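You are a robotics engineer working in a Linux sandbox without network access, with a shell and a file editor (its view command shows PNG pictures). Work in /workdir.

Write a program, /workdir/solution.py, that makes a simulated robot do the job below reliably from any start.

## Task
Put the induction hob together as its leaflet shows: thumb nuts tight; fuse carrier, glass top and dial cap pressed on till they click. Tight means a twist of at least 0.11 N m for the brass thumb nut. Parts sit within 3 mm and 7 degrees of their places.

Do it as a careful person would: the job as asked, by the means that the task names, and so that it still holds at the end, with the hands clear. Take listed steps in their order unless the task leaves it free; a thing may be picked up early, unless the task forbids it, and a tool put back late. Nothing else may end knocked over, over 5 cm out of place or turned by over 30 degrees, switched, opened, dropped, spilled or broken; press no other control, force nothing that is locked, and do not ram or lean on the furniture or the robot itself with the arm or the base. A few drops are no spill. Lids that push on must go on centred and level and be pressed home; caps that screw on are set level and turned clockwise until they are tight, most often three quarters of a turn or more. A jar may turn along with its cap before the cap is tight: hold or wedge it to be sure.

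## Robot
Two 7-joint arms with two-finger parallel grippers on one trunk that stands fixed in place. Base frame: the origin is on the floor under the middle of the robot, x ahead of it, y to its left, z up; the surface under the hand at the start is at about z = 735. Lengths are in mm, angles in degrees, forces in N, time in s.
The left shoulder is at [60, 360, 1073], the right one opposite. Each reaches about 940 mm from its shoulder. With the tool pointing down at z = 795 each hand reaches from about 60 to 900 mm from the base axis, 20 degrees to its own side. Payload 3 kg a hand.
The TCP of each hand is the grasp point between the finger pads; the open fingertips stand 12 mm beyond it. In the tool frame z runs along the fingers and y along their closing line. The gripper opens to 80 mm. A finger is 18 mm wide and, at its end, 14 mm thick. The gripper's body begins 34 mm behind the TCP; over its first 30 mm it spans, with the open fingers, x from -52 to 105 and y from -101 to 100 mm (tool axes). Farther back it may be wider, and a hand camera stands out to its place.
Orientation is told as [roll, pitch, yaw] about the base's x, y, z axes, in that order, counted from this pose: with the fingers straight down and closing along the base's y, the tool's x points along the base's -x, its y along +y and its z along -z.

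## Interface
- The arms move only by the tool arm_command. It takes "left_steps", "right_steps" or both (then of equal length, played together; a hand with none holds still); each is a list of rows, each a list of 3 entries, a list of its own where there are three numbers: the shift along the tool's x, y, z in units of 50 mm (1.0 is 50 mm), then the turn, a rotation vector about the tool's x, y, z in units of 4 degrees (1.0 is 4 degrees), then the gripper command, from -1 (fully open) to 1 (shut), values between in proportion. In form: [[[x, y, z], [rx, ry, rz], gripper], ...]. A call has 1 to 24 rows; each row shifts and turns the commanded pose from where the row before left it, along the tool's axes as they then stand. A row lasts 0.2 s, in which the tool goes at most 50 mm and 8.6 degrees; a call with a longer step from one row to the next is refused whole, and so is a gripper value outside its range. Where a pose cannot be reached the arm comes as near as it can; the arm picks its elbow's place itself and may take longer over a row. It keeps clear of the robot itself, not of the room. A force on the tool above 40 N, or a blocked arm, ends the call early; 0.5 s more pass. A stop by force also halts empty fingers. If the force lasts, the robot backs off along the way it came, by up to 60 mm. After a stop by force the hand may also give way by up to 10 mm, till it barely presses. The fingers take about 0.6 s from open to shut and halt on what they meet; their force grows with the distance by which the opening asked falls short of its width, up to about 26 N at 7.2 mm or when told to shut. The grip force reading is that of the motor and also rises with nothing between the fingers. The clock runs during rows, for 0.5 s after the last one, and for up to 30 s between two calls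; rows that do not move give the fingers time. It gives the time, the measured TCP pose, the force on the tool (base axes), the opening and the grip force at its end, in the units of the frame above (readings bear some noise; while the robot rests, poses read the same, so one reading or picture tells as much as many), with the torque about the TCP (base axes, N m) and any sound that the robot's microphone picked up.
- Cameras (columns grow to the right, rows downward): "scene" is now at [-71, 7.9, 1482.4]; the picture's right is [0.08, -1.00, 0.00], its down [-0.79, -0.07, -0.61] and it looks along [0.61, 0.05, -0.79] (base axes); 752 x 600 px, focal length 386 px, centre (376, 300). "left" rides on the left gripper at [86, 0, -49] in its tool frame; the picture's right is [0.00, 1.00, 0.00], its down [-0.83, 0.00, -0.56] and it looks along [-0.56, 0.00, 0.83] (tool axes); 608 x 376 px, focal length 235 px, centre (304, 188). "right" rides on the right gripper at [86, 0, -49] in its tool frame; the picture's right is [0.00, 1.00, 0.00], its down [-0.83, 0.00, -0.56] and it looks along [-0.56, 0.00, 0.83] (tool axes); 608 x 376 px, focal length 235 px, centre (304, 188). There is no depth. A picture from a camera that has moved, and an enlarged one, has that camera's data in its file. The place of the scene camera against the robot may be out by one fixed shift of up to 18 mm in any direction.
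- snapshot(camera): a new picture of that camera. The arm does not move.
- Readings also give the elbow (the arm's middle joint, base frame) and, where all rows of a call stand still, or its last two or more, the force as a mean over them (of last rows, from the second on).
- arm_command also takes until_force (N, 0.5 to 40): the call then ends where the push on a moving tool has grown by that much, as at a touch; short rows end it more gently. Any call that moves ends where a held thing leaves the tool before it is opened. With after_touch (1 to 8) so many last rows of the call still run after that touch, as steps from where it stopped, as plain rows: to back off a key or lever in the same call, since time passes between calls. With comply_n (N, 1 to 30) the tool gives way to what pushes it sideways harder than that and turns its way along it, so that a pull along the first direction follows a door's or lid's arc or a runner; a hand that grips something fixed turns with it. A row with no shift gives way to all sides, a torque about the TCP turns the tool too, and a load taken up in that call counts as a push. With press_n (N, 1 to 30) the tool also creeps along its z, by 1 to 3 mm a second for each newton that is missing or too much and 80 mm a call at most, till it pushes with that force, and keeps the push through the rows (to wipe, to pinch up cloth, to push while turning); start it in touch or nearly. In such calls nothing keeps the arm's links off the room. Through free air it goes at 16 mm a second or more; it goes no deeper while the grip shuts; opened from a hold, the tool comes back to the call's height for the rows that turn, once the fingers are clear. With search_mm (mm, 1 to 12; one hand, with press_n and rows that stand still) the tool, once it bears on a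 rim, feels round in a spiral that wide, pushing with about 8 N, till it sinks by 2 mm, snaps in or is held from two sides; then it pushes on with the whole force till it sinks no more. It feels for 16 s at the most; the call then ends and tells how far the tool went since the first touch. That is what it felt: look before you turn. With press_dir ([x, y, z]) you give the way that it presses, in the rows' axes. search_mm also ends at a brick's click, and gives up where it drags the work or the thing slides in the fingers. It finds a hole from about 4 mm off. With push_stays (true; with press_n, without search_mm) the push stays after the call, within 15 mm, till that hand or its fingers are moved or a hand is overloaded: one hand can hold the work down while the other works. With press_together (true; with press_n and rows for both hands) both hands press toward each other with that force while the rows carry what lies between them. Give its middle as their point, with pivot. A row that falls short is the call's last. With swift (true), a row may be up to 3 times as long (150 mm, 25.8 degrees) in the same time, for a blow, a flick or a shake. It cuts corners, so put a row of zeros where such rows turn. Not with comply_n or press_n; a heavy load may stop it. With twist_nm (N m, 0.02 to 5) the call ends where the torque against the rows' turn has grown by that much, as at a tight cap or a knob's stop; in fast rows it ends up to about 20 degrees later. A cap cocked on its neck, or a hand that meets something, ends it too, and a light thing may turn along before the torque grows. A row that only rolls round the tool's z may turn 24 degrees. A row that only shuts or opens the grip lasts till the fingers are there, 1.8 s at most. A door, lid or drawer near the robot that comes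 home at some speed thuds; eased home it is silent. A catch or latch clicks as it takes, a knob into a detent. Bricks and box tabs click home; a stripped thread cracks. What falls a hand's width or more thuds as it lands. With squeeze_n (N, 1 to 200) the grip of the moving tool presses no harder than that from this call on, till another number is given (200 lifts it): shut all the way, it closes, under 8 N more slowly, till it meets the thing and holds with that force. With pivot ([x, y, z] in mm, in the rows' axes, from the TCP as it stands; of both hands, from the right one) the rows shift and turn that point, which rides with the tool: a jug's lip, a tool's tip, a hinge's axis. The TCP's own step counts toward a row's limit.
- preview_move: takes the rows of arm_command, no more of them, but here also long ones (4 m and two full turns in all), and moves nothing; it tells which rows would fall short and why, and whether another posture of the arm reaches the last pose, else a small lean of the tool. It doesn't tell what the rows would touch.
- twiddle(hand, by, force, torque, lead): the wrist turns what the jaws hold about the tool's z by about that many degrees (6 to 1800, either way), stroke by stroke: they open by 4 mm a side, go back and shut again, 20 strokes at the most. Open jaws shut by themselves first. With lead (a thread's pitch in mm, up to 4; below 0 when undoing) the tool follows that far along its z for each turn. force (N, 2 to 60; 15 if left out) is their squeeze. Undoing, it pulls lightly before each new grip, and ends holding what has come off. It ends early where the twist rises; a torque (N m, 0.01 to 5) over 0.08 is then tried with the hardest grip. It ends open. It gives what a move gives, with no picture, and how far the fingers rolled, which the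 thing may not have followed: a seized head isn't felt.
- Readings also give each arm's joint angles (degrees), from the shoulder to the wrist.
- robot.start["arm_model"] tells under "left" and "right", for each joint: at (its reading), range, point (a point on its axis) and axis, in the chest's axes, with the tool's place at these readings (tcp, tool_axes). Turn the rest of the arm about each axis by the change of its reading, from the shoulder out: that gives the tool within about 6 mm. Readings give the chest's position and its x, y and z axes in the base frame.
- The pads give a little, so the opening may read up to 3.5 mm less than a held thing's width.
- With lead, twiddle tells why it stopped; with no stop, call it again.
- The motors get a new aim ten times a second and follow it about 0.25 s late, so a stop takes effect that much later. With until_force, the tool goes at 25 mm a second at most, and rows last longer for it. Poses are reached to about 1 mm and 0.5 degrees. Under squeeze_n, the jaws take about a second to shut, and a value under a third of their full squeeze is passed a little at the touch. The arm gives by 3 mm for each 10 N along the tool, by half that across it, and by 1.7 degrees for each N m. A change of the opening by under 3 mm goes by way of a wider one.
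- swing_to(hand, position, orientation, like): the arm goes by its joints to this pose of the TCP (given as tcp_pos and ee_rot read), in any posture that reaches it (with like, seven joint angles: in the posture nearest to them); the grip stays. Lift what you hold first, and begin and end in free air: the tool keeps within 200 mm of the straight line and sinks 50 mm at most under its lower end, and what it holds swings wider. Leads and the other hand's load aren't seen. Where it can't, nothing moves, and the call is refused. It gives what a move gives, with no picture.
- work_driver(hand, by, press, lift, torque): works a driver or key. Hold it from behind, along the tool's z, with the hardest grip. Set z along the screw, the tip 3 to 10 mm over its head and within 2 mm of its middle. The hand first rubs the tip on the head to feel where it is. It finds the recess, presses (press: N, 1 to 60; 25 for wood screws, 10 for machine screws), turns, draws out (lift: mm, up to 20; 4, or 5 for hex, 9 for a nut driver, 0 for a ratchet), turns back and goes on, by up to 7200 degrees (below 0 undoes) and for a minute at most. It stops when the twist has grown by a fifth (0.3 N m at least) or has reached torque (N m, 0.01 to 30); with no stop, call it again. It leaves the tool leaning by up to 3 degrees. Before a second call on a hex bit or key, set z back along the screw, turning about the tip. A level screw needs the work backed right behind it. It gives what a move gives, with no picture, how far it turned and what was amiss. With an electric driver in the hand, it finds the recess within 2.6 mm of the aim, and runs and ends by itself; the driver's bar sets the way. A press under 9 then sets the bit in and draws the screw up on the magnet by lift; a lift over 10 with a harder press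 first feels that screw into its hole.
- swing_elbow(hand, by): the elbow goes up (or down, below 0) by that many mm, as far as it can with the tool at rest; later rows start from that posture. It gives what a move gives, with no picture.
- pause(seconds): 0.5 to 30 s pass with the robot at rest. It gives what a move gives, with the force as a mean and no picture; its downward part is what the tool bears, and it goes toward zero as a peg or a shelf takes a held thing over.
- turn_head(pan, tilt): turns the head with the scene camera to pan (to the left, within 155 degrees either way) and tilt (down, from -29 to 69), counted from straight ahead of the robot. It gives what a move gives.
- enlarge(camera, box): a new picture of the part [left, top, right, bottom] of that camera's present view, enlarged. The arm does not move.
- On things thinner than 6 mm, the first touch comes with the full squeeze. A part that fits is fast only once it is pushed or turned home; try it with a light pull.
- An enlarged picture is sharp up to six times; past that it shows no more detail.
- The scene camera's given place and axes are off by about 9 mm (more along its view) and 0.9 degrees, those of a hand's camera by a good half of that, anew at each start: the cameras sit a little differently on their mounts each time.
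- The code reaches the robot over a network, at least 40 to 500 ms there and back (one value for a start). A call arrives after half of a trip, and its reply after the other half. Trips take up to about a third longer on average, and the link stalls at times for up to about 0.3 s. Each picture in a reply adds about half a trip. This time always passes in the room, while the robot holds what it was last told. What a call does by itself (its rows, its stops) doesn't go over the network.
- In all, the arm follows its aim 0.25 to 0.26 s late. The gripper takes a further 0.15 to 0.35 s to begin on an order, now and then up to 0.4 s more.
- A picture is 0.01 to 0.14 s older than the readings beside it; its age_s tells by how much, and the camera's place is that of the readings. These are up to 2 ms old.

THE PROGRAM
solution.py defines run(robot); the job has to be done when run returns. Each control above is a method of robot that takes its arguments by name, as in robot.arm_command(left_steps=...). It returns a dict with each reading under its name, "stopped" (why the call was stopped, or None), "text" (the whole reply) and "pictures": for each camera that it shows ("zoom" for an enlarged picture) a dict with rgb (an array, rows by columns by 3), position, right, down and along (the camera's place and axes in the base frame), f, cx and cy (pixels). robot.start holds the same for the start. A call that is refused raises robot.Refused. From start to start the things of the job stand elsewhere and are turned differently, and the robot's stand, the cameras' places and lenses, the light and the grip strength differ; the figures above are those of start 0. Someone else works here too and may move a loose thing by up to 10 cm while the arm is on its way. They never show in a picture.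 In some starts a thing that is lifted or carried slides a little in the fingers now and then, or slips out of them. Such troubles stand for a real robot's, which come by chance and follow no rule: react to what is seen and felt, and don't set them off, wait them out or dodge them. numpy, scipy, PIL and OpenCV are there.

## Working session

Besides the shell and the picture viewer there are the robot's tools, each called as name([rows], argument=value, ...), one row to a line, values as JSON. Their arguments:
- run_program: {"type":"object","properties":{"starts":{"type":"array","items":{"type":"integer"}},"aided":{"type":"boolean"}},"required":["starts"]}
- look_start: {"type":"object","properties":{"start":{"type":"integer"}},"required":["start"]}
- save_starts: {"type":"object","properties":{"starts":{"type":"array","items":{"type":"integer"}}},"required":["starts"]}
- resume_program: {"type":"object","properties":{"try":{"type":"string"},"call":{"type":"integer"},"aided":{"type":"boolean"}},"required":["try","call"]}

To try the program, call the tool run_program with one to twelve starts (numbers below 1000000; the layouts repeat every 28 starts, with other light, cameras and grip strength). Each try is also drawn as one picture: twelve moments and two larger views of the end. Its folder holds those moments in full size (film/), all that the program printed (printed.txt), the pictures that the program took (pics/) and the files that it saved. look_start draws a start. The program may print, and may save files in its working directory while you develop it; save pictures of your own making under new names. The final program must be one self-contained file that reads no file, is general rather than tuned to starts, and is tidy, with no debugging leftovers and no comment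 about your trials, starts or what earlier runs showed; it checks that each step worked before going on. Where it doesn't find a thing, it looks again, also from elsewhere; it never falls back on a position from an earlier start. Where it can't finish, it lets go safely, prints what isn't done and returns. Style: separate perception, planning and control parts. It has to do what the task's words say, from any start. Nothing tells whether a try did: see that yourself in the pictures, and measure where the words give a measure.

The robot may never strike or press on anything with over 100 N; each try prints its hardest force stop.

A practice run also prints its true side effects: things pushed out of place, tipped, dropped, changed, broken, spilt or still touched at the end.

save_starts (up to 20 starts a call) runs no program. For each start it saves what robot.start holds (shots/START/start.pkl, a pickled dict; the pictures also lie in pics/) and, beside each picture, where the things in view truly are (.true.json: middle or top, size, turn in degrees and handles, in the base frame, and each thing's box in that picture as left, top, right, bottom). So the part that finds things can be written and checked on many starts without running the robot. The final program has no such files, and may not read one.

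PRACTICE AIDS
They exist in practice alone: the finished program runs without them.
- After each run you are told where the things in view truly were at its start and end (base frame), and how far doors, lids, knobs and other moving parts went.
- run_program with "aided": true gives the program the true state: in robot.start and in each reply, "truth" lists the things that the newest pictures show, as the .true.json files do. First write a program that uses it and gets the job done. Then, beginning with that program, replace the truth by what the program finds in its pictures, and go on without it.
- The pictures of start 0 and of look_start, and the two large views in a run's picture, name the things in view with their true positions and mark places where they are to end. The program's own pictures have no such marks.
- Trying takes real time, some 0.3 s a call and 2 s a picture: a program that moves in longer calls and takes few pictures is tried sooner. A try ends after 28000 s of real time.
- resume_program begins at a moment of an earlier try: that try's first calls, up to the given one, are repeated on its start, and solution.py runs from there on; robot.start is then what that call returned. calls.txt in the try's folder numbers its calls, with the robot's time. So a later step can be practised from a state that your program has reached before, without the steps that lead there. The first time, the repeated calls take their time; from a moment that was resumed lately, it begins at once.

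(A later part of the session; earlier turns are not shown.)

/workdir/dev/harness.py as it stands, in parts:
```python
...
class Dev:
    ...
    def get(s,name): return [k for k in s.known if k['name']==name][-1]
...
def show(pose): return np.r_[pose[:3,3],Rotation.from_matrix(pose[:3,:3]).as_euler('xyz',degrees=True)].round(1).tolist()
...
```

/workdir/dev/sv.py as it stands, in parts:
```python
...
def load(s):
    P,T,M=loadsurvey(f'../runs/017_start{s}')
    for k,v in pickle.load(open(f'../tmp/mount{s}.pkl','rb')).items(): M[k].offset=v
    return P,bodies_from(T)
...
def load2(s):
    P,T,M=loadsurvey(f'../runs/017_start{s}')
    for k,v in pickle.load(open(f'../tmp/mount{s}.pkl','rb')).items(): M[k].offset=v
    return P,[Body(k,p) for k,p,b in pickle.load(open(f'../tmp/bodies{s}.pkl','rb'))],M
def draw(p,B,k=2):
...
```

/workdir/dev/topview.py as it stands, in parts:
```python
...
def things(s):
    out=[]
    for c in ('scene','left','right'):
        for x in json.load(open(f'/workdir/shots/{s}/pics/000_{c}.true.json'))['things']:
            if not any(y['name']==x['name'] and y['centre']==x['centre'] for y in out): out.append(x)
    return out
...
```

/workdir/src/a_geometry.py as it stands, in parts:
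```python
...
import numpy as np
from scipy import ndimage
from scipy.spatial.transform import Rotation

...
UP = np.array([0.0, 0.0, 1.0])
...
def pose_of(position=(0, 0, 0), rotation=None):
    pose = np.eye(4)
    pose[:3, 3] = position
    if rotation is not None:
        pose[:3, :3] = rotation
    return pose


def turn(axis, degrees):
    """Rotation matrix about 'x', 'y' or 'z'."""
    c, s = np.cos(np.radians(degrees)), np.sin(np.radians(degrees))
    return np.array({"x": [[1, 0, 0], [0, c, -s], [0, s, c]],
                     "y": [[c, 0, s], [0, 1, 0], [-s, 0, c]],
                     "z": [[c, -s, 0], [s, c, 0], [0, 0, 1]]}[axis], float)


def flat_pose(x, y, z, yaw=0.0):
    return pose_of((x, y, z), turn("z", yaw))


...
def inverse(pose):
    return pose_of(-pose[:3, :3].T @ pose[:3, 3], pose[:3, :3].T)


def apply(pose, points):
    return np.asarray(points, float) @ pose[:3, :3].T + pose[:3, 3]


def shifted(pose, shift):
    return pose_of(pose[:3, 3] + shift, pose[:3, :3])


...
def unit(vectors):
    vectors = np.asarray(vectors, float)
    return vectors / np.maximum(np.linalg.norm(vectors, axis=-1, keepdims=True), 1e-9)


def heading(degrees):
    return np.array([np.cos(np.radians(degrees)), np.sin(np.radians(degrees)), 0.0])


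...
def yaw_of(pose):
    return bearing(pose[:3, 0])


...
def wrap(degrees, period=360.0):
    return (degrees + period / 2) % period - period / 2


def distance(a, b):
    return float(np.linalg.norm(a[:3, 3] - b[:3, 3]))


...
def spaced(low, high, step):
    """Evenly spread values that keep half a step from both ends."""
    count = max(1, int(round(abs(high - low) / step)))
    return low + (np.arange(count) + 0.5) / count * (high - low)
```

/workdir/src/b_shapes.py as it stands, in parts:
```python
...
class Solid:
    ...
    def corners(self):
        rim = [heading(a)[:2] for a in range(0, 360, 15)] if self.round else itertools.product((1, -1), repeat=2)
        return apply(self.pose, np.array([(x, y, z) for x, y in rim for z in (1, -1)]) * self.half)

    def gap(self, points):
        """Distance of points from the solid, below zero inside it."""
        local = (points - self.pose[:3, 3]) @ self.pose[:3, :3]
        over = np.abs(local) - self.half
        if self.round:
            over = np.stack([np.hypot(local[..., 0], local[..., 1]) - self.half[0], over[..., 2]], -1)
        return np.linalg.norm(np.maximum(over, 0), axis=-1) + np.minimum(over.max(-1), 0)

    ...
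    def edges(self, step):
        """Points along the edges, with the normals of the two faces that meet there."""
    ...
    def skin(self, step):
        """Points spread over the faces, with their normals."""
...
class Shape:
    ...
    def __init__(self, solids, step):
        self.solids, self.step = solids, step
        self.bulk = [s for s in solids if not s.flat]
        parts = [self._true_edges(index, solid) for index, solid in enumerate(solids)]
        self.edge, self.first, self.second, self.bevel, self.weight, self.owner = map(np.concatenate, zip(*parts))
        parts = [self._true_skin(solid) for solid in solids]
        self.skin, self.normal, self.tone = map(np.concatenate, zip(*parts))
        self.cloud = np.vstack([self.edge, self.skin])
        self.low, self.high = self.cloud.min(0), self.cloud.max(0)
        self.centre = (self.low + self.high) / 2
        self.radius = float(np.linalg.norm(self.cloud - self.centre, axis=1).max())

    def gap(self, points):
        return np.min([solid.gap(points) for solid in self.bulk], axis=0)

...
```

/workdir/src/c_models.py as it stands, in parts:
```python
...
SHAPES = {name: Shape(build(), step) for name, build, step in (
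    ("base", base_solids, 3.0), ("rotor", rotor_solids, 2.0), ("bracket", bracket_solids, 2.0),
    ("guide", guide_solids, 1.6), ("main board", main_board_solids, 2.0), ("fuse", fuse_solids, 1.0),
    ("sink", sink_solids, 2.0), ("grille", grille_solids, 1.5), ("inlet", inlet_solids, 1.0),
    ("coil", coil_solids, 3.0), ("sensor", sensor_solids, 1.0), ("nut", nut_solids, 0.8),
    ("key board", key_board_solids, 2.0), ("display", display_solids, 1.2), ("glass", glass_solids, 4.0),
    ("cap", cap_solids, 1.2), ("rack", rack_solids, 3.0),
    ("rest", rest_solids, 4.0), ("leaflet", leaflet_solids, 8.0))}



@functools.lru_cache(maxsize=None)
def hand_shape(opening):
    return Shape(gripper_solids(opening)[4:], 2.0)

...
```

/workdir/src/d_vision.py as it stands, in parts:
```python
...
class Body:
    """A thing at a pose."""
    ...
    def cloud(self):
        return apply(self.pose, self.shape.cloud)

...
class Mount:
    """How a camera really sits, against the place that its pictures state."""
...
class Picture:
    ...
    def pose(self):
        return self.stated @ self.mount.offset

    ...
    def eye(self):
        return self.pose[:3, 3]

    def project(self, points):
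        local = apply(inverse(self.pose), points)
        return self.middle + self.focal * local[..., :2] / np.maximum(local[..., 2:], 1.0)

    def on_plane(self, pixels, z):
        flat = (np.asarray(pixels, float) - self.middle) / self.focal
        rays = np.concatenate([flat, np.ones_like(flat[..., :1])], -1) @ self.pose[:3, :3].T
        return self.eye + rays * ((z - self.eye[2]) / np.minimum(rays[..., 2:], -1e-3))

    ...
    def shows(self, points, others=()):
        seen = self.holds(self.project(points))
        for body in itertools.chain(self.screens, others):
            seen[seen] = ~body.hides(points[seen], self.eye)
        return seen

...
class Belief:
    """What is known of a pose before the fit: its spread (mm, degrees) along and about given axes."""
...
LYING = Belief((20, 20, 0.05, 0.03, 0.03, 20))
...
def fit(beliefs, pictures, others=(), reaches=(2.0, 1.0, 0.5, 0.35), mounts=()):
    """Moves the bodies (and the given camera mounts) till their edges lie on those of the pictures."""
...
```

```bash
cd /workdir; cat > src/e_find.py <<'E'


# ======================================================================================
# Perception: finding the table and the things on it by colour and silhouette
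# ======================================================================================

@dataclass
class Table:
    """The table top: a rectangle whose x axis points away from the robot."""
    pose: np.ndarray
    half: np.ndarray

    @property
    def z(self):
        return self.pose[2, 3]

    def outline(self, margin=0.0, far=None):
        x, y = self.half + margin
        back = x if far is None else self.half[0] + far
        return apply(self.pose, [(-x, -y, 0), (back, -y, 0), (back, y, 0), (-x, y, 0)])

    def inset(self, points):
        """How far each point lies inside the table's edge."""
        return (self.half - np.abs(apply(inverse(self.pose), points)[..., :2])).min(-1)

    def grid(self, step, inset=0.0):
        xs, ys = (spaced(inset - half, half - inset, step) for half in self.half)
        return apply(self.pose, [(x, y, 0) for x in xs for y in ys])


# Mean and spread of each tone's log(red / green), log(blue / green) and log(green), less the table's.
TONES = {"table": ((0, 0, -0.15), (0.022, 0.035, 0.45)),
         "dark": ((0.09, 0.15, -1.35), (0.08, 0.10, 0.42)), "glass": ((0.13, 0.15, -0.8), (0.05, 0.07, 0.8)),
         "grey": ((0.09, 0.17, -0.38), (0.035, 0.05, 0.36)), "metal": ((0.14, 0.11, -0.15), (0.04, 0.05, 0.42)),
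         "white": ((0.14, 0.10, 0.15), (0.04, 0.05, 0.25)), "print": ((0.15, 0.10, -0.1), (0.05, 0.07, 0.7)),
         "brass": ((0.27, -0.5, -0.25), (0.09, 0.26, 0.45)), "yellow": ((0.31, -0.55, -0.05), (0.06, 0.25, 0.3)),
         "copper": ((0.9, -0.4, -1.25), (0.28, 0.25, 0.5)), "red": ((0.72, 0.06, -0.8), (0.26, 0.09, 0.45)),
         "green": ((-0.85, -0.43, -0.15), (0.32, 0.15, 0.3)), "wood": ((0.38, -0.22, -0.15), (0.08, 0.12, 0.42))}
LABELS = {tone: index for index, tone in enumerate([*TONES, "hole"])}


def colours(rgb):
    red, green, blue = cv2.split(np.log(cv2.GaussianBlur(rgb, (0, 0), 0.6).astype(np.float32) + 10))
    return cv2.merge([red - green, blue - green, green])


def table_colour(picture, within=None):
    """The colour of the table: the greenest of the large, even areas (within the mask, if one is given)."""
    colour = colours(picture.rgb)
    rough = cv2.morphologyEx(colour, cv2.MORPH_GRADIENT, np.ones((5, 5)))
    even = (rough[..., 2] < 0.15) & (colour[..., 2] > 3.9) & (True if within is None else within)
    values = colour[even]
    if len(values) < 200:
        return None
    counts, *edges = np.histogram2d(values[:, 0], values[:, 1], 100, [(-0.5, 0.5)] * 2)
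    counts = ndimage.gaussian_filter(counts, 1.2)
    peaks = np.argwhere((counts == ndimage.maximum_filter(counts, 7)) & (counts > 0.04 * counts.max()))
    hue = min(edges[0][peaks] + 0.005, key=lambda peak: peak[0] + 0.3 * peak[1])
    return np.median(values[np.abs(values[:, :2] - hue).max(1) < 0.03], axis=0)


def likeness(colour, tone):
    """From 0 to 1: how well each pixel, less the table's colour, suits the tone."""
    mean, spread = (np.float32(v) for v in TONES[tone])
    off = (colour - mean) / spread
    return 1 / (1 + (np.einsum("ijk,ijk->ij", off, off) / 7) ** 2)


def find_table(pictures, z, within=None):
    """The least rectangle round what the pictures show of the table's colour."""
    points = []
    for picture in pictures:
        area = None if within is None else area_of(picture, within.outline(60))
        colour = table_colour(picture, area)
        if colour is None:
            continue
        mask = (likeness(colours(picture.rgb) - colour, "table") > 0.4) & (True if area is None else area)
        mask = cv2.morphologyEx(mask.astype(np.uint8), cv2.MORPH_OPEN, np.ones((5, 5)))
        _, labels, stats, _ = cv2.connectedComponentsWithStats(mask)
        pixels = np.argwhere((mask > 0) & (stats[labels, cv2.CC_STAT_AREA] > 700))[::3, ::-1]
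        points.append(picture.on_plane(pixels, z)[:, :2])
    centre, size, angle = cv2.minAreaRect(np.vstack(points).astype(np.float32))
    quarter = max(range(4), key=lambda k: heading(angle + 90 * k)[:2] @ centre)
    return Table(flat_pose(*centre, z, angle + 90 * quarter), np.roll(size, quarter) / 2)


def area_of(picture, corners):
    """The pixels that show a flat polygon."""
    mask = np.zeros(picture.rgb.shape[:2], np.uint8)
    rim = np.linspace(corners, np.roll(corners, 1, 0), 30).reshape(-1, 3)
    rim = rim[apply(inverse(picture.pose), rim)[:, 2] > 20]
    if len(rim):
        fill(mask, picture.project(rim), 1)
    return mask > 0


def fill(image, pixels, value):
    cv2.fillConvexPoly(image, cv2.convexHull(np.round(np.clip(pixels, -9e3, 9e3) * 8).astype(np.int32)), value, shift=3)


def paint(image, picture, bodies, corner=(0, 0)):
    """Draws the tones of the bodies into a picture of labels, the lowest solids first."""
    solids = [(apply(body.pose, solid.corners), solid.tone) for body in bodies for solid in body.shape.solids]
    for points, tone in sorted(solids, key=lambda solid: solid[0][:, 2].max()):
        fill(image, picture.project(points) - corner, LABELS[tone])
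    return image


class Evidence:
    """What the colours of one picture say, given the table and the bodies that are already known."""

    def __init__(self, picture, table, known):
        self.picture = picture
        self.hidden = cv2.dilate(paint(np.zeros(picture.rgb.shape[:2], np.uint8), picture, picture.screens),
                                 np.ones((7, 7))) > 0
        self.on_table = area_of(picture, table.outline(-3)) & ~self.hidden
        colour = table_colour(picture, self.on_table)
        self.colour = colours(picture.rgb) - (table_colour(picture) if colour is None else colour)
        self.likeness = functools.lru_cache(maxsize=None)(functools.partial(likeness, self.colour))
        self.explain(known)

    def explain(self, known):
        labels = paint(np.zeros(self.hidden.shape, np.uint8), self.picture, known)
        explained = np.where(self.on_table | (labels > 0), 0, 0.6).astype(np.float32)
        for tone, label in LABELS.items():
            near = cv2.dilate((labels == label).astype(np.uint8), np.ones((3, 3))) > 0
            if near.any():
                explained = np.maximum(explained, near * (self.likeness(tone) if tone in TONES else np.float32(1)))
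        self.odd = np.where(self.hidden, 0, 1 - explained)
        self.gains = {}

    def gain(self, tone):
        """For each pixel: how much better it would be explained by a thing of this tone."""
        if tone not in self.gains:
            like = self.likeness(tone)
            self.gains[tone] = np.where(self.hidden, 0, like * self.odd - (1 - like) * (1 - 0.8 * self.odd))
        return self.gains[tone]

    def scores(self, body, reach):
        """The merit, at most 1, of the body's silhouette when shifted by up to so many pixels."""
        pixels = self.picture.project(apply(body.pose, body.shape.hull))
        corner = np.floor(pixels.min(0)).astype(int) - 4
        size = np.ceil(pixels.max(0)).astype(int) + 5 - corner
        labels = paint(np.zeros(size[::-1], np.uint8), self.picture, [body], corner)
        inside = (labels > 0).astype(np.uint8)
        ring = cv2.dilate(inside, np.ones((7, 7))) - cv2.dilate(inside, np.ones((3, 3)))
        layers = [(self.odd, ring * (-0.5 / ring.sum()))]
        layers += [(self.gain(tone), (labels == LABELS[tone]) / max(inside.sum(), 1)) for tone in body.shape.tones]
        window = np.float32([[1, 0, reach - corner[0]], [0, 1, reach - corner[1]]])
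        return sum(cv2.matchTemplate(cv2.warpAffine(image, window, tuple(size + 2 * reach), flags=cv2.INTER_NEAREST),
                                     weights.astype(np.float32), cv2.TM_CCORR) for image, weights in layers)

    def spots(self, kind, z, spacing=24):
        """Pixels near which the colours suit a thing of this kind, the most promising first."""
        shape = SHAPES[kind]
        size = np.sqrt(np.prod((shape.high - shape.low)[:2])) * self.picture.focal / abs(self.picture.eye[2] - z)
        suits = np.max([self.gain(tone) for tone in shape.tones], axis=0).clip(0)
        suits = cv2.GaussianBlur(suits, (0, 0), size / 3) * self.on_table
        peaks = np.argwhere((suits > 0.22) & (suits == cv2.dilate(suits, np.ones((spacing, spacing)))))
        return sorted(peaks[:, ::-1], key=lambda pixel: -suits[pixel[1], pixel[0]]), size


def resting(kind, attitude, spot, yaw):
    """The pose of a thing that lies in the given attitude with its middle over the spot."""
    shape, rotation = SHAPES[kind], turn("z", yaw) @ attitude
    middle = rotation @ shape.centre
    return pose_of(spot - np.array([middle[0], middle[1], (shape.hull @ rotation[2]).min()]), rotation)


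def guesses(kind, evidence, floor, attitudes, most=6):
    """Bodies whose silhouettes suit the picture; floor gives the height on which a thing would lie at a point."""
    picture, shape, found = evidence.picture, SHAPES[kind], []
    pixels, size = evidence.spots(kind, floor(None))
    for pixel in pixels[:most]:
        spot = picture.on_plane(pixel, floor(None) + shape.centre[2])
        spot = picture.on_plane(pixel, floor(spot) + shape.centre[2])
        spot[2] -= shape.centre[2]
        if np.linalg.norm((spot - picture.eye)[:2]) > 1.5 * (picture.eye - spot)[2]:
            continue
        reach, tried = int(0.6 * size) + 6, []
        for attitude in attitudes:
            period = SYMMETRY.get(kind, 360) if attitude[2, 2] > 0.99 else 360
            for yaw in spaced(0, period, np.clip(400 / shape.radius, 5, 18)) if period else [0]:
                body = Body(kind, resting(kind, attitude, spot, yaw))
                _, score, _, at = cv2.minMaxLoc(evidence.scores(body, reach))
                moved = picture.on_plane(picture.project(body.centre) + at - reach, body.centre[2])
                tried.append((score, Body(kind, shifted(body.pose, moved - body.centre))))
        best = max(score for score, _ in tried)
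        found += [item for item in tried if item[0] > max(0.12, best - 0.1)]
    return found


def distinct(scored, most):
    """The best of the scored bodies, without near repeats."""
    kept = []
    for _, body in sorted(scored, key=lambda item: -item[0]):
        if len(kept) < most and not any(alike(body, other, 0.4 * body.shape.radius, 25) for other in kept):
            kept.append(body)
    return kept


def alike(one, other, near, turned):
    if np.linalg.norm(one.centre - other.centre) > near or one.pose[:3, 2] @ other.pose[:3, 2] < 0.97:
        return False
    period = SYMMETRY.get(one.kind, 360)
    return period == 0 or abs(wrap(yaw_of(inverse(one.pose) @ other.pose), period)) < turned


def merit(body, evidences, known):
    """Fits a guessed body to the pictures that show it best, and rates it from 0 to 1."""
    def clarity(evidence):
        way = evidence.picture.eye - body.centre
        return evidence.picture.shows(body.cloud[::25], known).mean() * unit(way)[2] ** 2

    ranked = sorted(((clarity(evidence), k) for k, evidence in enumerate(evidences)), reverse=True)
    chosen = [evidences[k] for value, k in ranked[:3] if value >= 0.5 * ranked[0][0]]
    span = np.clip(body.shape.radius / 12, 3, 12)
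    borne = fit({body: LYING}, [e.picture for e in chosen], known, (span, span / 2, 1.0))[body].borne
    return max(0.0, np.mean([evidence.scores(body, 1).max() for evidence in chosen])) ** 0.5 * borne


def overlap(one, other):
    """The share of one body that lies in the other."""
    if np.linalg.norm(one.centre - other.centre) > one.shape.radius + other.shape.radius:
        return 0.0
    return float((other.shape.gap(apply(inverse(other.pose) @ one.pose, one.shape.skin[::3])) < 1.0).mean())


def recognise(wanted, evidences, known, floor, attitudes=lambda kind: [np.eye(3)], least=0.3):
    """Finds as many of the wanted kinds as the pictures show, the surest first."""
    for evidence in evidences:
        evidence.explain(known)
    rated = []
    for kind in set(wanted):
        scored = [item for evidence in evidences for item in guesses(kind, evidence, floor, attitudes(kind))]
        rated += [(merit(body, evidences, known), body) for body in distinct(scored, 3 + 2 * wanted.count(kind))]
    found = []
    for rating, body in sorted(rated, key=lambda item: -item[0] * item[1].shape.radius ** 0.15):
        free = all(max(overlap(body, other), overlap(other, body)) < 0.2 for other in found)
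        if rating > least and free and [b.kind for b in found].count(body.kind) < wanted.count(body.kind):
            found.append(body)
    recognise.rated = rated
    return found
E
python3 - <<'E'
s=open('/workdir/src/b_shapes.py').read()
s=s.replace('''        self.low, self.high = self.cloud.min(0), self.cloud.max(0)
''','''        corners = np.vstack([solid.corners for solid in self.bulk])
        self.hull = corners[ConvexHull(corners).vertices]
        self.tones = sorted({solid.tone for solid in solids} - {"hole"})
        self.low, self.high = self.cloud.min(0), self.cloud.max(0)
''')
open('/workdir/src/b_shapes.py','w').write(s)
s=open('/workdir/src/a_geometry.py').read()
s=s.replace("from scipy.spatial.transform","from scipy.spatial import ConvexHull\nfrom scipy.spatial.transform")
open('/workdir/src/a_geometry.py','w').write(s)
s=open('/workdir/src/c_models.py').read()
s=s.replace('''leaflet_solids, 8.0))}


''','''leaflet_solids, 8.0))}

# The least turn about its upright axis that leaves a thing as it was; 0 for round things.
SYMMETRY = {"rotor": 360 / 7, "bracket": 180, "fuse": 180, "sink": 180, "grille": 180, "display": 180, "rest": 180,
            "sensor": 0, "nut": 0, "cap": 0}

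''')
open('/workdir/src/c_models.py','w').write(s)
E
cd dev; cat > det0.py <<'E'
from sv import *
ims=[]
for s in range(28):
    d=pickle.load(open(f'../shots/{s}/start.pkl','rb')); p=Picture(d['pictures']['scene'],Mount())
    T=find_table([p],735); print(s,table_colour(p),show(T.pose)[[0,1,5]],2*T.half,end=' | ' if s%2==0 else '\n')
    im=p.rgb[...,::-1].copy(); cv2.polylines(im,[p.project(T.outline()).astype(np.int32)],True,(255,0,255),2); ims.append(cv2.resize(im[60:480,100:660],None,fx=.4,fy=.4,interpolation=cv2.INTER_AREA))
cv2.imwrite('../tmp/a.png',grid(ims,7))
E
python3 det0.py
```

```text
0 [-0.16 -0.2   5.04] [743.6  136.53  44.73] [880.47 760.85] | 1 [-0.14 -0.18  4.91] [ 731.52 -150.69    0.67] [898.34 748.82]
2 [-0.12 -0.22  4.95] [ 751.17 -488.81   -0.32] [912.59 777.37] | 3 [-0.16 -0.2   4.97] [ 763.3  -191.95   -0.92] [915.2  757.45]
4 [-0.15 -0.2   5.12] [804.59 146.13  45.43] [916.76 782.85] | 5 [-0.2  -0.17  5.03] [800.02 105.67  46.17] [899.55 788.49]
6 [-0.21 -0.12  4.85] [714.41 120.18  45.17] [848.62 751.13] | 7 [-0.18 -0.19  4.99] [761.42 149.04  45.49] [876.37 775.09]
8 [-0.14 -0.18  4.88] [845.53 189.52  44.1 ] [892.82 774.65] | 9 [-0.19 -0.14  4.84] [ 666.13 -213.48   -0.17] [870.24 738.29]
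10 [-0.18 -0.21  4.91] [790.31 267.82  45.07] [900.41 758.44] | 11 [-0.14 -0.27  4.96] [831.1  121.    44.84] [924.87 789.34]
12 [-0.17 -0.16  5.07] [847.75 142.61  46.18] [951.16 795.51] | 13 [-0.24 -0.15  5.04] [ 681.84 -216.71   -0.45] [884.78 746.15]
14 [-0.18 -0.1   5.21] [813.94 165.27  44.65] [918.06 790.19] | 15 [-0.18 -0.19  4.9 ] [820.17 127.26  44.76] [923.37 779.53]
16 [-0.17 -0.18  4.98] [833.13 101.43  44.25] [909.92 780.27] | 17 [-0.18 -0.15  4.92] [762.68 162.77  45.68] [898.81 778.22]
18 [-0.15 -0.26  5.02] [797.2  194.52  45.67] [893.99 769.8 ] | 19 [-0.17 -0.16  4.97] [805.11 123.43  44.42] [902.5  769.36]
20 [-0.2  -0.2   4.89] [761.74 163.43  45.2 ] [902.53 774.33] | 21 [-0.2  -0.16  4.96] [823.01 135.01  45.7 ] [911.12 771.74]
22 [-0.18 -0.16  5.06] [841.26 117.41  44.77] [933.69 798.02] | 23 [-0.14 -0.18  5.  ] [793.44 206.06  45.87] [910.04 768.62]
24 [-0.22 -0.18  4.96] [827.41 130.01  44.77] [922.89 794.45] | 25 [-0.16 -0.16  5.1 ] [762.54 249.44  46.24] [898.92 763.63]
26 [-0.17 -0.18  5.1 ] [796.93 125.02  45.22] [898.04 770.64] | 27 [-0.14 -0.19  5.  ] [780.8  136.48  45.35] [887.79 774.91]
```

View /workdir/tmp/a.png

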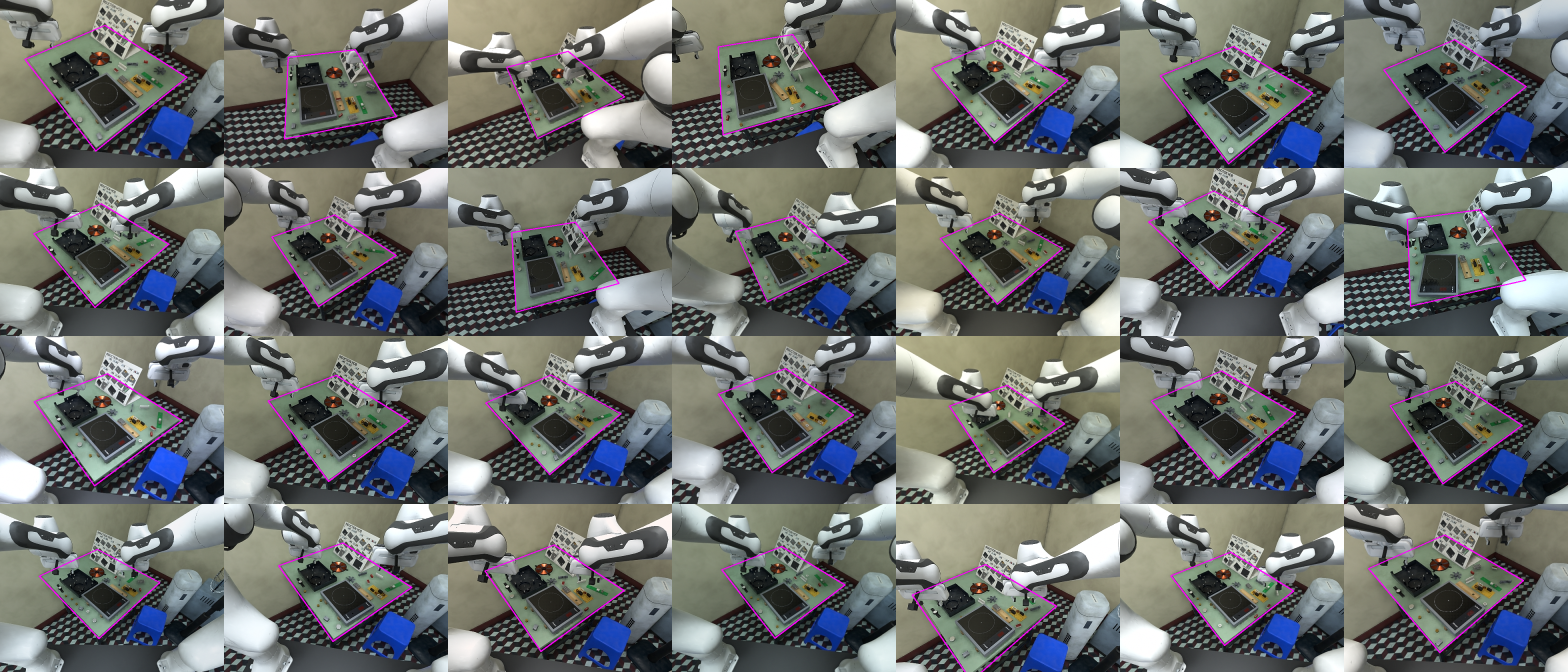

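```bash
cd /workdir; cat >> src/d_vision.py <<'E'


FIXED = Belief((0.01,) * 6)


def calibrate_on_fingers(picture):
    """A first estimate of a hand camera's mount, from where it sees the hand's own fingers."""
    fingers, picture.screens = picture.screens, []
    tried = []
    for start in itertools.product((-4, 4), (-4, 4), (-11, 0, 11)):
        picture.mount.offset = pose_of(start)
        result = fit({fingers[0]: FIXED}, [picture], reaches=(5, 2.5, 1), mounts=[picture.mount])
        tried.append((result[fingers[0]].borne, picture.mount.offset))
    picture.mount.offset, picture.screens = max(tried, key=lambda item: item[0])[1], fingers
E
cd dev; cat > det1.py <<'E'
from sv import *
for s in map(int,sys.argv[1:]):
    P,B,M=load2(s)
    for c in('left','right'):
        W=[p for p in P if p.tag[0]=='whole' and p.cam==c]
        if len(W)<3: continue
        ref=M[c].offset.copy(); t=time.time()
        for p in W[:3]:
            calibrate_on_fingers(p); print(s,c[0],(show(M[c].offset)-show(ref)).round(1),end=' ')
        print(round(time.time()-t,1))
E
export OMP_NUM_THREADS=1 OPENBLAS_NUM_THREADS=1; python3 det1.py 0 1 2 3 4 5 6 7 8 9 10 11
```

```text
0 l [ 0.5 -0.3  0.2 -0.3  0.1  0.2] 0 l [ 2.8 -3.2 -2.  -0.5 -0.6 -1. ] 0 l [ 2.2 -2.1 -2.7 -0.7 -0.6 -1.4] 1.2
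1 l [ 2.8 -2.2 -2.  -0.1 -1.1 -0.8] 1 l [ 2.3 -0.5 -2.8  0.4 -0.8 -1.2] 1 l [ 2.6 -0.  -3.5  0.7 -0.8 -1. ] 0.9
1 r [ 1.   0.4  0.5 -0.3 -0.3 -0.4] 1 r [ 1.6  0.4  1.8 -0.4 -0.1 -0. ] 1 r [ 0.9  0.7  1.5 -0.5 -0.1 -0.2] 1.0
2 r [ 1.   1.4 -0.9  0.1 -0.3  0.2] 2 r [ 1.3  1.2  0.2  0.1 -0.5 -0.1] 2 r [ 0.7  0.1  0.5 -0.6 -0.2  0.2] 0.9
3 r [-0.2  1.   0.7 -0.1  0.1 -0.3] 3 r [-0.1  1.2  0.4 -0.1 -0.  -0.2] 3 r [-0.   1.2 -0.1  0.3 -0.1 -0.1] 0.8
4 l [-0.1  0.5  0.2 -0.3  0.3 -0.2] 4 l [-1.1  0.3  0.  -0.3 -0.  -0.2] 4 l [-2.   0.5 -0.4 -0.1  0.3 -0.2] 0.8
5 l [-0.8  0.   0.  -0.3  0.4 -0.4] 5 l [-0.2  1.2 -0.5 -0.3  0.2 -0.1] 5 l [-0.3  1.8  0.   0.3 -0.2 -0.5] 0.9
6 l [-0.4 -0.3  0.3 -0.4  0.2  0. ] 6 l [ 0.4 -0.3 -0.2 -0.1 -0.1  0.1] 6 l [ 0.2  1.8 -0.1  0.1  0.2 -0.1] 1.2
7 l [ 0.7  0.3  0.8 -0.6  0.1 -0.1] 7 l [-0.4  1.   0.5 -0.3  0.6 -0.1] 7 l [-1.  -0.8  1.7 -0.8  0.4 -0.3] 1.1
8 l [ 1.1  0.5  1.7 -0.3 -0.4  0.2] 8 l [ 2.3  0.4 -0.1 -0.3 -0.3  0.1] 8 l [ 2.   0.   1.7 -0.3 -0.2  0.3] 1.1
9 r [-0.1  1.5 -0.7  0.5  0.1 -0.1] 9 r [ 2.5 -2.8 -2.6 -0.4 -0.7 -1.3] 9 r [ 0.5  1.9 -1.   0.7 -0.2  0.2] 1.0
10 l [ 1.1 -0.5  0.9 -0.3 -0.4  0.3] 10 l [ 0.5  0.2  0.7  0.2 -0.4 -0.1] 10 l [ 1.9  0.4 -0.8 -0.4 -0.4  0.2] 0.9
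11 l [ 1.2  0.9 -0.1 -0.2 -0.1  0.2] 11 l [ 0.9  0.5  0.  -0.3 -0.6  0.1] 11 l [-1.8 -3.4 -2.6 -0.8  0.5  1.6] 1.0
```

```bash
cd /workdir/dev; cat > det2.py <<'E'
from sv import *
def runs(s,verbose=False):
    P,B,M=load2(s); ref={c:m.offset.copy() for c,m in M.items()}
    W=[p for p in P if p.tag[0]=='whole']; t=time.time(); out=[]
    for c in('left','right'):
        Q=[p for p in W if p.cam==c]
        if Q: calibrate_on_fingers(Q[0])
    T0=find_table([P[0]],735); T=find_table(W,735,T0)
    E=[Evidence(p,T,[]) for p in W]; known=[]; low=[]
    def go(w,floor):
        f=recognise(w,E,known,floor); known.extend(f)
        for r,b in recognise.rated:
            if b in f: out.append(f'{b.kind[:4]}:{r:.2f}')
            elif r>.2 and not any(o.kind==b.kind and distance(o.pose,b.pose)<5 and alike(o,b,5,8) for o in f): low.append(f'{b.kind[:4]}:{r:.2f}')
        out.append(f'({time.time()-t:.0f}s)')
    go(['glass'],lambda p:T.z+28); go(['base','leaflet','coil'],lambda p:T.z)
    fit({b:Belief((20,20,1,.03,.03,5)) for b in known if b.kind!='leaflet'},W,known,(5,2.5,1),[M['left'],M['right']])
    go(['main board','key board','rack'],lambda p:T.z)
    go(['rotor','bracket','guide','fuse','sink','grille','inlet','sensor','nut','nut','nut','display','cap'],lambda p:T.z)
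    print(s,2*T.half,*out,'\n   rivals',*low)
    for b in B:
        o=[k for k in known if k.kind==b.kind and alike(k,b,6,8)]
        if not o: print('   MISS',b.kind,show(b.pose),[show(k.pose) for k in known if k.kind==b.kind][:1])
    if verbose: cv2.imwrite('../tmp/a.png',grid([draw(p,known,1) for p in W],2))
    return E,known,T,B
if __name__=='__main__':
    for s in map(int,sys.argv[1:]): runs(s,len(sys.argv)==2)
E
export OMP_NUM_THREADS=1 OPENBLAS_NUM_THREADS=1; python3 det2.py 7
```

```text
7 [891.29 779.52] glas:0.32 (55s) leaf:0.45 base:0.40 (260s) key :0.74 main:0.60 rack:0.83 (361s) sink:0.70 cap:0.65 roto:0.53 nut:0.84 nut:0.65 fuse:0.68 guid:0.48 sens:0.64 brac:0.58 (402s) 
   rivals glas:0.31 coil:0.24 base:0.26 main:0.30 rack:0.79 cap:0.39 cap:0.42 nut:0.28 fuse:0.27 disp:0.38 disp:0.29 inle:0.43 inle:0.43 inle:0.43 inle:0.46 inle:0.39 guid:0.42 gril:0.25 gril:0.20 sens:0.29 sens:0.25
   MISS inlet [361.25 226.27 735.39  -0.    -0.   -49.36] []
   MISS grille [779.84 -79.97 735.45  -0.    -0.   -42.56] []
   MISS coil [ 862.83  192.45  735.19   -0.01   -0.01 -133.51] []
   MISS display [ 521.88 -182.86  735.44   -0.     -0.    150.87] []
   MISS nut [482.03 265.92 735.4    0.    -0.    39.  ] [array([438.48, 315.9 , 734.99,  -0.  ,  -0.  ,   0.13])]
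   MISS glass [ 460.01   98.57  764.2    -0.      0.04 -137.26] [array([ 469.76,  107.8 ,  763.68,    0.01,    0.01, -137.29])]
```

```bash
cd /workdir; python3 - <<'E'
s=open('src/e_find.py').read()
a=s.index('class Evidence:'); b=s.index('def resting(')
s=s[:a]+'''class Evidence:
    """What the colours of one picture say, given the table and the bodies that are already known."""

    def __init__(self, picture, table, known=()):
        self.picture = picture
        self.hidden = cv2.dilate(paint(np.zeros(picture.rgb.shape[:2], np.uint8), picture, picture.screens),
                                 np.ones((7, 7))) > 0
        self.on_table = area_of(picture, table.outline(-3)) & ~self.hidden
        colour = table_colour(picture, self.on_table)
        colour = colours(picture.rgb) - (table_colour(picture) if colour is None else colour)
        self.likeness = functools.lru_cache(maxsize=None)(functools.partial(likeness, colour))
        self.explain(known)

    def explain(self, known):
        labels = paint(np.zeros(self.hidden.shape, np.uint8), self.picture, known)
        explained = np.where(self.on_table | (labels > 0), 0, 0.6).astype(np.float32)
        for tone, label in LABELS.items():
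            near = cv2.dilate((labels == label).astype(np.uint8), np.ones((3, 3))) > 0
            if near.any():
                explained = np.maximum(explained, near * (self.likeness(tone) if tone in TONES else np.float32(1)))
        self.layers = {(None, 1): np.where(self.hidden, 0, 1 - explained)}

    def layer(self, tone, shrink=1):
        """For each pixel: how much better a thing of this tone would explain it; for no tone, how odd it is."""
        if (tone, shrink) not in self.layers:
            if shrink > 1:
                layer = cv2.blur(self.layer(tone), (shrink, shrink))[::shrink, ::shrink].copy()
            else:
                like, odd = self.likeness(tone), self.layer(None)
                layer = np.where(self.hidden, 0, like * odd - (1 - like) * (1 - 0.8 * odd))
            self.layers[tone, shrink] = layer
        return self.layers[tone, shrink]

    def size(self, shape, point):
        """About how many pixels a shape spans at a point."""
        depth = max(apply(inverse(self.picture.pose), point)[2], 20)
        return np.sqrt(np.prod((shape.high - shape.low)[:2])) * self.picture.focal / depth

    def match(self, body, reach):
        """Slides the body's silhouette by up to a share of its size: the best score, at most 1, and the body there."""
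        size = self.size(body.shape, body.centre)
        shrink = int(np.ceil(size / 32))
        reach = int(reach * size / shrink) + 1
        pixels = self.picture.project(apply(body.pose, body.shape.hull)).clip(-400, 1200) / shrink
        corner = np.floor(pixels.min(0)).astype(int) - 4
        extent = np.ceil(pixels.max(0)).astype(int) + 5 - corner
        labels = paint(np.zeros(extent[::-1], np.uint8), self.picture, [body], corner, shrink)
        inside = (labels > 0).astype(np.uint8)
        ring = cv2.dilate(inside, np.ones((7, 7))) - cv2.dilate(inside, np.ones((3, 3)))
        weights = {tone: (labels == LABELS[tone]) / max(inside.sum(), 1) for tone in body.shape.tones}
        weights[None] = ring * (-0.5 / max(ring.sum(), 1))
        window = np.float32([[1, 0, reach - corner[0]], [0, 1, reach - corner[1]]])
        scores = sum(cv2.matchTemplate(cv2.warpAffine(self.layer(tone, shrink), window, tuple(extent + 2 * reach), flags=0),
                                       weight.astype(np.float32), cv2.TM_CCORR) for tone, weight in weights.items())
        _, score, _, at = cv2.minMaxLoc(scores)
        moved = self.picture.on_plane(self.picture.project(body.centre) + shrink * np.subtract(at, reach), body.centre[2])
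        return score, Body(body.kind, shifted(body.pose, moved - body.centre))

    def spots(self, shape, z):
        """Points at the height z near which the colours suit the shape, each with its promise."""
        size = self.size(shape, self.picture.on_plane(np.array(self.hidden.shape[::-1]) / 2, z))
        shrink = int(np.ceil(size / 16))
        suits = np.max([self.layer(tone, shrink) for tone in shape.tones], axis=0).clip(0)
        suits = cv2.GaussianBlur(suits, (0, 0), size / shrink / 3) * self.on_table[::shrink, ::shrink]
        peaks = np.argwhere((suits > 0.2) & (suits == cv2.dilate(suits, np.ones((11, 11)))))
        return [(suits[row, column], self.picture.on_plane((shrink * column, shrink * row), z)) for row, column in peaks]

    def clarity(self, points, known):
        """How well the picture shows the points: unhidden, and from above."""
        return self.picture.shows(points, known).mean() * unit(self.picture.eye - points.mean(0))[2] ** 2


'''+s[b:]
a=s.index('def guesses('); b=s.index('def distinct(')
s=s[:a]+'''def guesses(kind, evidences, known, floor, attitudes):
    """Scored bodies whose silhouettes suit the pictures; floor gives the height on which a thing lies at a point."""
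    shape, spots, found = SHAPES[kind], [], []
    for evidence in evidences:
        for promise, spot in evidence.spots(shape, floor(None) + shape.centre[2]):
            spot = evidence.picture.on_plane(evidence.picture.project(spot), floor(spot) + shape.centre[2])
            round_it = spot + [0.7 * shape.radius * heading(angle) + shape.centre[2] * UP for angle in range(0, 360, 45)]
            spots.append((promise * evidence.clarity(round_it, known) ** 2, evidence, spot - shape.centre[2] * UP))
    taken = []
    for promise, evidence, spot in sorted(spots, key=lambda item: -item[0]):
        repeats = sum(np.linalg.norm(spot - other) < shape.radius for other in taken)
        if repeats > 1 or len(taken) > 1200 / max(shape.radius, 70) or promise < 0.03:
            continue
        taken.append(spot)
        tried = [evidence.match(Body(kind, resting(kind, attitude, spot, yaw)), 0.6)
                 for attitude in attitudes for yaw in yaws(kind, attitude)]
        best = max(score for score, _ in tried)
        found += [item for item in tried if item[0] > max(0.12, best - 0.1)]
    return found


def yaws(kind, attitude):
    period = SYMMETRY.get(kind, 360) if abs(attitude[2, 2]) > 0.99 else 360
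    return spaced(0, period, np.clip(600 / SHAPES[kind].radius, 8, 20))


'''+s[b:]
a=s.index('def merit('); b=s.index('def overlap(')
s=s[:a]+'''def merit(body, evidences, known):
    """Fits a guessed body to the pictures that show it best, and rates it from 0 to 1."""
    points = body.cloud[::len(body.shape.cloud) // 40]
    ranked = sorted(((evidence.clarity(points, known), k) for k, evidence in enumerate(evidences)), reverse=True)
    chosen = [evidences[k] for value, k in ranked[:2] if value >= 0.5 * ranked[0][0]]
    span = np.clip(body.shape.radius / 10, 3, 16)
    borne = fit({body: LYING}, [e.picture for e in chosen], known, np.geomspace(span, 1, 3 + int(span / 6)))[body].borne
    return max(0.0, np.mean([evidence.match(body, 0)[0] for evidence in chosen])) ** 0.5 * borne


'''+s[b:]
s=s.replace("        scored = [item for evidence in evidences for item in guesses(kind, evidence, floor, attitudes(kind))]\n","        scored = guesses(kind, evidences, known, floor, attitudes(kind))\n")
s=s.replace('''def paint(image, picture, bodies, corner=(0, 0)):
    """Draws the tones of the bodies into a picture of labels, the lowest solids first."""
    solids = [(apply(body.pose, solid.corners), solid.tone) for body in bodies for solid in body.shape.solids]
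    for points, tone in sorted(solids, key=lambda solid: solid[0][:, 2].max()):
        fill(image, picture.project(points) - corner, LABELS[tone])
    return image
''','''def paint(image, picture, bodies, corner=(0, 0), shrink=1):
    """Draws the tones of the bodies into a picture of labels, the lowest solids first."""
    solids = []
    for body in bodies:
        points = apply(body.pose, body.shape.corners)
        pixels = picture.project(points) / shrink - corner
        solids += [(points[part, 2].max(), pixels[part], solid.tone) for solid, part in zip(body.shape.solids, body.shape.parts)]
    for _, pixels, tone in sorted(solids, key=lambda solid: solid[0]):
        fill(image, pixels, LABELS[tone])
    return image
''')
s=s.replace("np.round(np.clip(pixels, -9e3, 9e3) * 8).astype(np.int32)","(pixels * 8 + 0.5).astype(np.int32)")
s=s.replace("        fill(mask, picture.project(rim), 1)","        fill(mask, picture.project(rim).clip(-9e3, 9e3), 1)")
open('src/e_find.py','w').write(s)
s=open('src/b_shapes.py').read()
s=s.replace('''        corners = np.vstack([solid.corners for solid in self.bulk])
        self.hull = corners[ConvexHull(corners).vertices]
''','''        self.corners = np.vstack([solid.corners for solid in solids])
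        ends = np.cumsum([0] + [len(solid.corners) for solid in solids])
        self.parts = [slice(*pair) for pair in zip(ends, ends[1:])]
        self.hull = self.corners[ConvexHull(self.corners).vertices]
''')
open('src/b_shapes.py','w').write(s)
E
cd dev; export OMP_NUM_THREADS=1 OPENBLAS_NUM_THREADS=1; python3 -m cProfile -s tottime det2.py 7 | head -28 | cut -c1-200
```

```text
7 [891.29 779.52] glas:0.42 (5s) base:0.37 (14s) main:0.56 rack:0.77 key :0.69 (36s) sink:0.68 nut:0.84 roto:0.46 (53s) 
   rivals glas:0.32 base:0.23 main:0.30 rack:0.74 sens:0.35 sens:0.25 inle:0.43 inle:0.42 inle:0.35 inle:0.35 inle:0.22 disp:0.36 disp:0.42 disp:0.37 disp:0.29 nut:0.30 guid:0.24 guid:0.23 fuse:0.30 c
   MISS bracket [ 598.17  510.39  734.96   -0.     -0.   -138.12] []
   MISS guide [ 756.21    3.5   735.68    0.     -0.   -133.3 ] []
   MISS inlet [361.25 226.27 735.39  -0.    -0.   -49.36] []
   MISS grille [779.84 -79.97 735.45  -0.    -0.   -42.56] []
   MISS coil [ 862.83  192.45  735.19   -0.01   -0.01 -133.51] []
   MISS sensor [ 683.61 -284.08  735.4     0.     -0.     34.  ] []
   MISS display [ 521.88 -182.86  735.44   -0.     -0.    150.87] []
   MISS fuse [ 478.26 -120.42  735.4     0.      0.     93.13] []
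   MISS nut [482.03 265.92 735.4    0.    -0.    39.  ] [array([438.52, 315.83, 734.99,  -0.  ,  -0.  ,   1.36])]
   MISS nut [259.26 161.47 735.4   -0.    -0.    10.  ] [array([438.52, 315.83, 734.99,  -0.  ,  -0.  ,   1.36])]
         4442696 function calls (4426115 primitive calls) in 55.757 seconds

   Ordered by: internal time

   ncalls  tottime  percall  cumtime  percall filename:lineno(function)
    15238   34.889    0.002   34.889    0.002 {matchTemplate}
   239292    1.989    0.000    1.989    0.000 {method 'reduce' of 'numpy.ufunc' objects}
       85    1.180    0.014    1.342    0.016 e_find.py:62(likeness)
    18088    1.110    0.000    2.040    0.000 b_shapes.py:32(hides)
    83392    0.778    0.000    0.818    0.000 a_geometry.py:56(apply)
    15238    0.627    0.000    0.627    0.000 {warpAffine}
     3786    0.599    0.000    0.599    0.000 {remap}
     4419    0.596    0.000   40.275    0.009 e_find.py:151(match)
    19657    0.476    0.000   36.239    0.002 e_find.py:165(<genexpr>)
     7734    0.405    0.000   37.796    0.005 {built-in method builtins.sum}
    21819    0.396    0.000    1.185    0.000 d_vision.py:59(project)
```

```bash
cd /workdir; python3 - <<'E'
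s=open('src/e_find.py').read()
a=s.index('    def match(self'); b=s.index('    def spots(')
s=s[:a]+'''    def match(self, bodies, reach):
        """Slides each silhouette by up to a share of its size: its best score, at most 1, and the body there."""
        shape, middle = bodies[0].shape, self.picture.project(bodies[0].centre)
        size = self.size(shape, bodies[0].centre)
        shrink = int(np.ceil(size / 30))
        reach = int(reach * size / shrink) + 1
        hulls = self.picture.project(np.vstack([apply(body.pose, shape.hull) for body in bodies]))
        side = fft.next_fast_len(int(2 * (min(np.abs(hulls - middle).max() / shrink, 80) + reach + 4)), real=True)
        corner = np.round(middle / shrink - side / 2)
        window = np.float32([[1, 0, -corner[0]], [0, 1, -corner[1]]])
        spectra = fft.rfft2([cv2.warpAffine(self.layer(tone, shrink), window, (side, side), flags=cv2.INTER_NEAREST)
                             for tone in [None, *shape.tones]])
        found = []
        for body in bodies:
            labels = paint(np.zeros((side, side), np.uint8), self.picture, [body], corner, shrink)
            inside = np.sign(labels)
            ring = cv2.dilate(inside, np.ones((7, 7))) - cv2.dilate(inside, np.ones((3, 3)))
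            weights = np.float32([ring * (-0.5 * inside.sum() / max(ring.sum(), 1)), *(labels == LABELS[t] for t in shape.tones)])
            scores = fft.irfft2((spectra * fft.rfft2(weights).conj()).sum(0), (side, side)) / max(inside.sum(), 1)
            _, score, _, at = cv2.minMaxLoc(np.roll(scores, (reach, reach), (0, 1))[:2 * reach + 1, :2 * reach + 1])
            moved = self.picture.on_plane(middle + shrink * np.subtract(at, reach), body.centre[2])
            found.append((score, Body(body.kind, shifted(body.pose, moved - self.picture.on_plane(middle, body.centre[2])))))
        return found

'''+s[b:]
s=s.replace('''        tried = [evidence.match(Body(kind, resting(kind, attitude, spot, yaw)), 0.6)
                 for attitude in attitudes for yaw in yaws(kind, attitude)]
''','''        tried = evidence.match([Body(kind, resting(kind, attitude, spot, yaw))
                                for attitude in attitudes for yaw in yaws(kind, attitude)], 0.6)
''')
s=s.replace("evidence.match(body, 0)[0] for","evidence.match([body], 0)[0][0] for")
open('src/e_find.py','w').write(s)
s=open('src/a_geometry.py').read()
s=s.replace("from scipy import ndimage","from scipy import fft, ndimage")
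open('src/a_geometry.py','w').write(s)
E
cd dev; cat > det3.py <<'E'
from det2 import *
E,known,T,B=runs(int(sys.argv[1]),True)
ims=[]
for e in (E[int(sys.argv[2])],E[int(sys.argv[3])]):
    e.explain([]); ims+=[draw(e.picture,known,1)]+[cv2.cvtColor((np.clip(x,0,1)*255).astype('uint8'),cv2.COLOR_GRAY2BGR) for x in (e.layer(None),np.max([e.layer(t) for t in ('dark','copper','grey')],0)/2+.5)]
cv2.imwrite('../tmp/a.png',cv2.resize(grid(ims,3),None,fx=.85,fy=.85,interpolation=cv2.INTER_AREA))
E
export OMP_NUM_THREADS=1 OPENBLAS_NUM_THREADS=1; python3 det3.py 7 1 5 | cut -c1-250
```

```text
7 [891.29 779.52] glas:0.42 (2s) base:0.37 (6s) key :0.69 rack:0.77 main:0.52 (10s) roto:0.46 nut:0.84 nut:0.31 sink:0.69 (17s) 
   rivals glas:0.32 base:0.23 rack:0.74 main:0.27 fuse:0.29 sens:0.36 sens:0.25 inle:0.43 inle:0.43 inle:0.35 inle:0.34 inle:0.22 disp:0.36 disp:0.42 disp:0.36 cap:0.41 cap:0.20 guid:0.24 guid:0.23
   MISS bracket [ 598.17  510.39  734.96   -0.     -0.   -138.12] []
   MISS guide [ 756.21    3.5   735.68    0.     -0.   -133.3 ] []
   MISS inlet [361.25 226.27 735.39  -0.    -0.   -49.36] []
   MISS grille [779.84 -79.97 735.45  -0.    -0.   -42.56] []
   MISS coil [ 862.83  192.45  735.19   -0.01   -0.01 -133.51] []
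   MISS sensor [ 683.61 -284.08  735.4     0.     -0.     34.  ] []
   MISS display [ 521.88 -182.86  735.44   -0.     -0.    150.87] []
   MISS fuse [ 478.26 -120.42  735.4     0.      0.     93.13] []
   MISS nut [482.03 265.92 735.4    0.    -0.    39.  ] [array([438.52, 315.83, 734.99,  -0.  ,  -0.  ,   1.79])]
   MISS nut [259.26 161.47 735.4   -0.    -0.    10.  ] [array([438.52, 315.83, 734.99,  -0.  ,  -0.  ,   1.79])]
```

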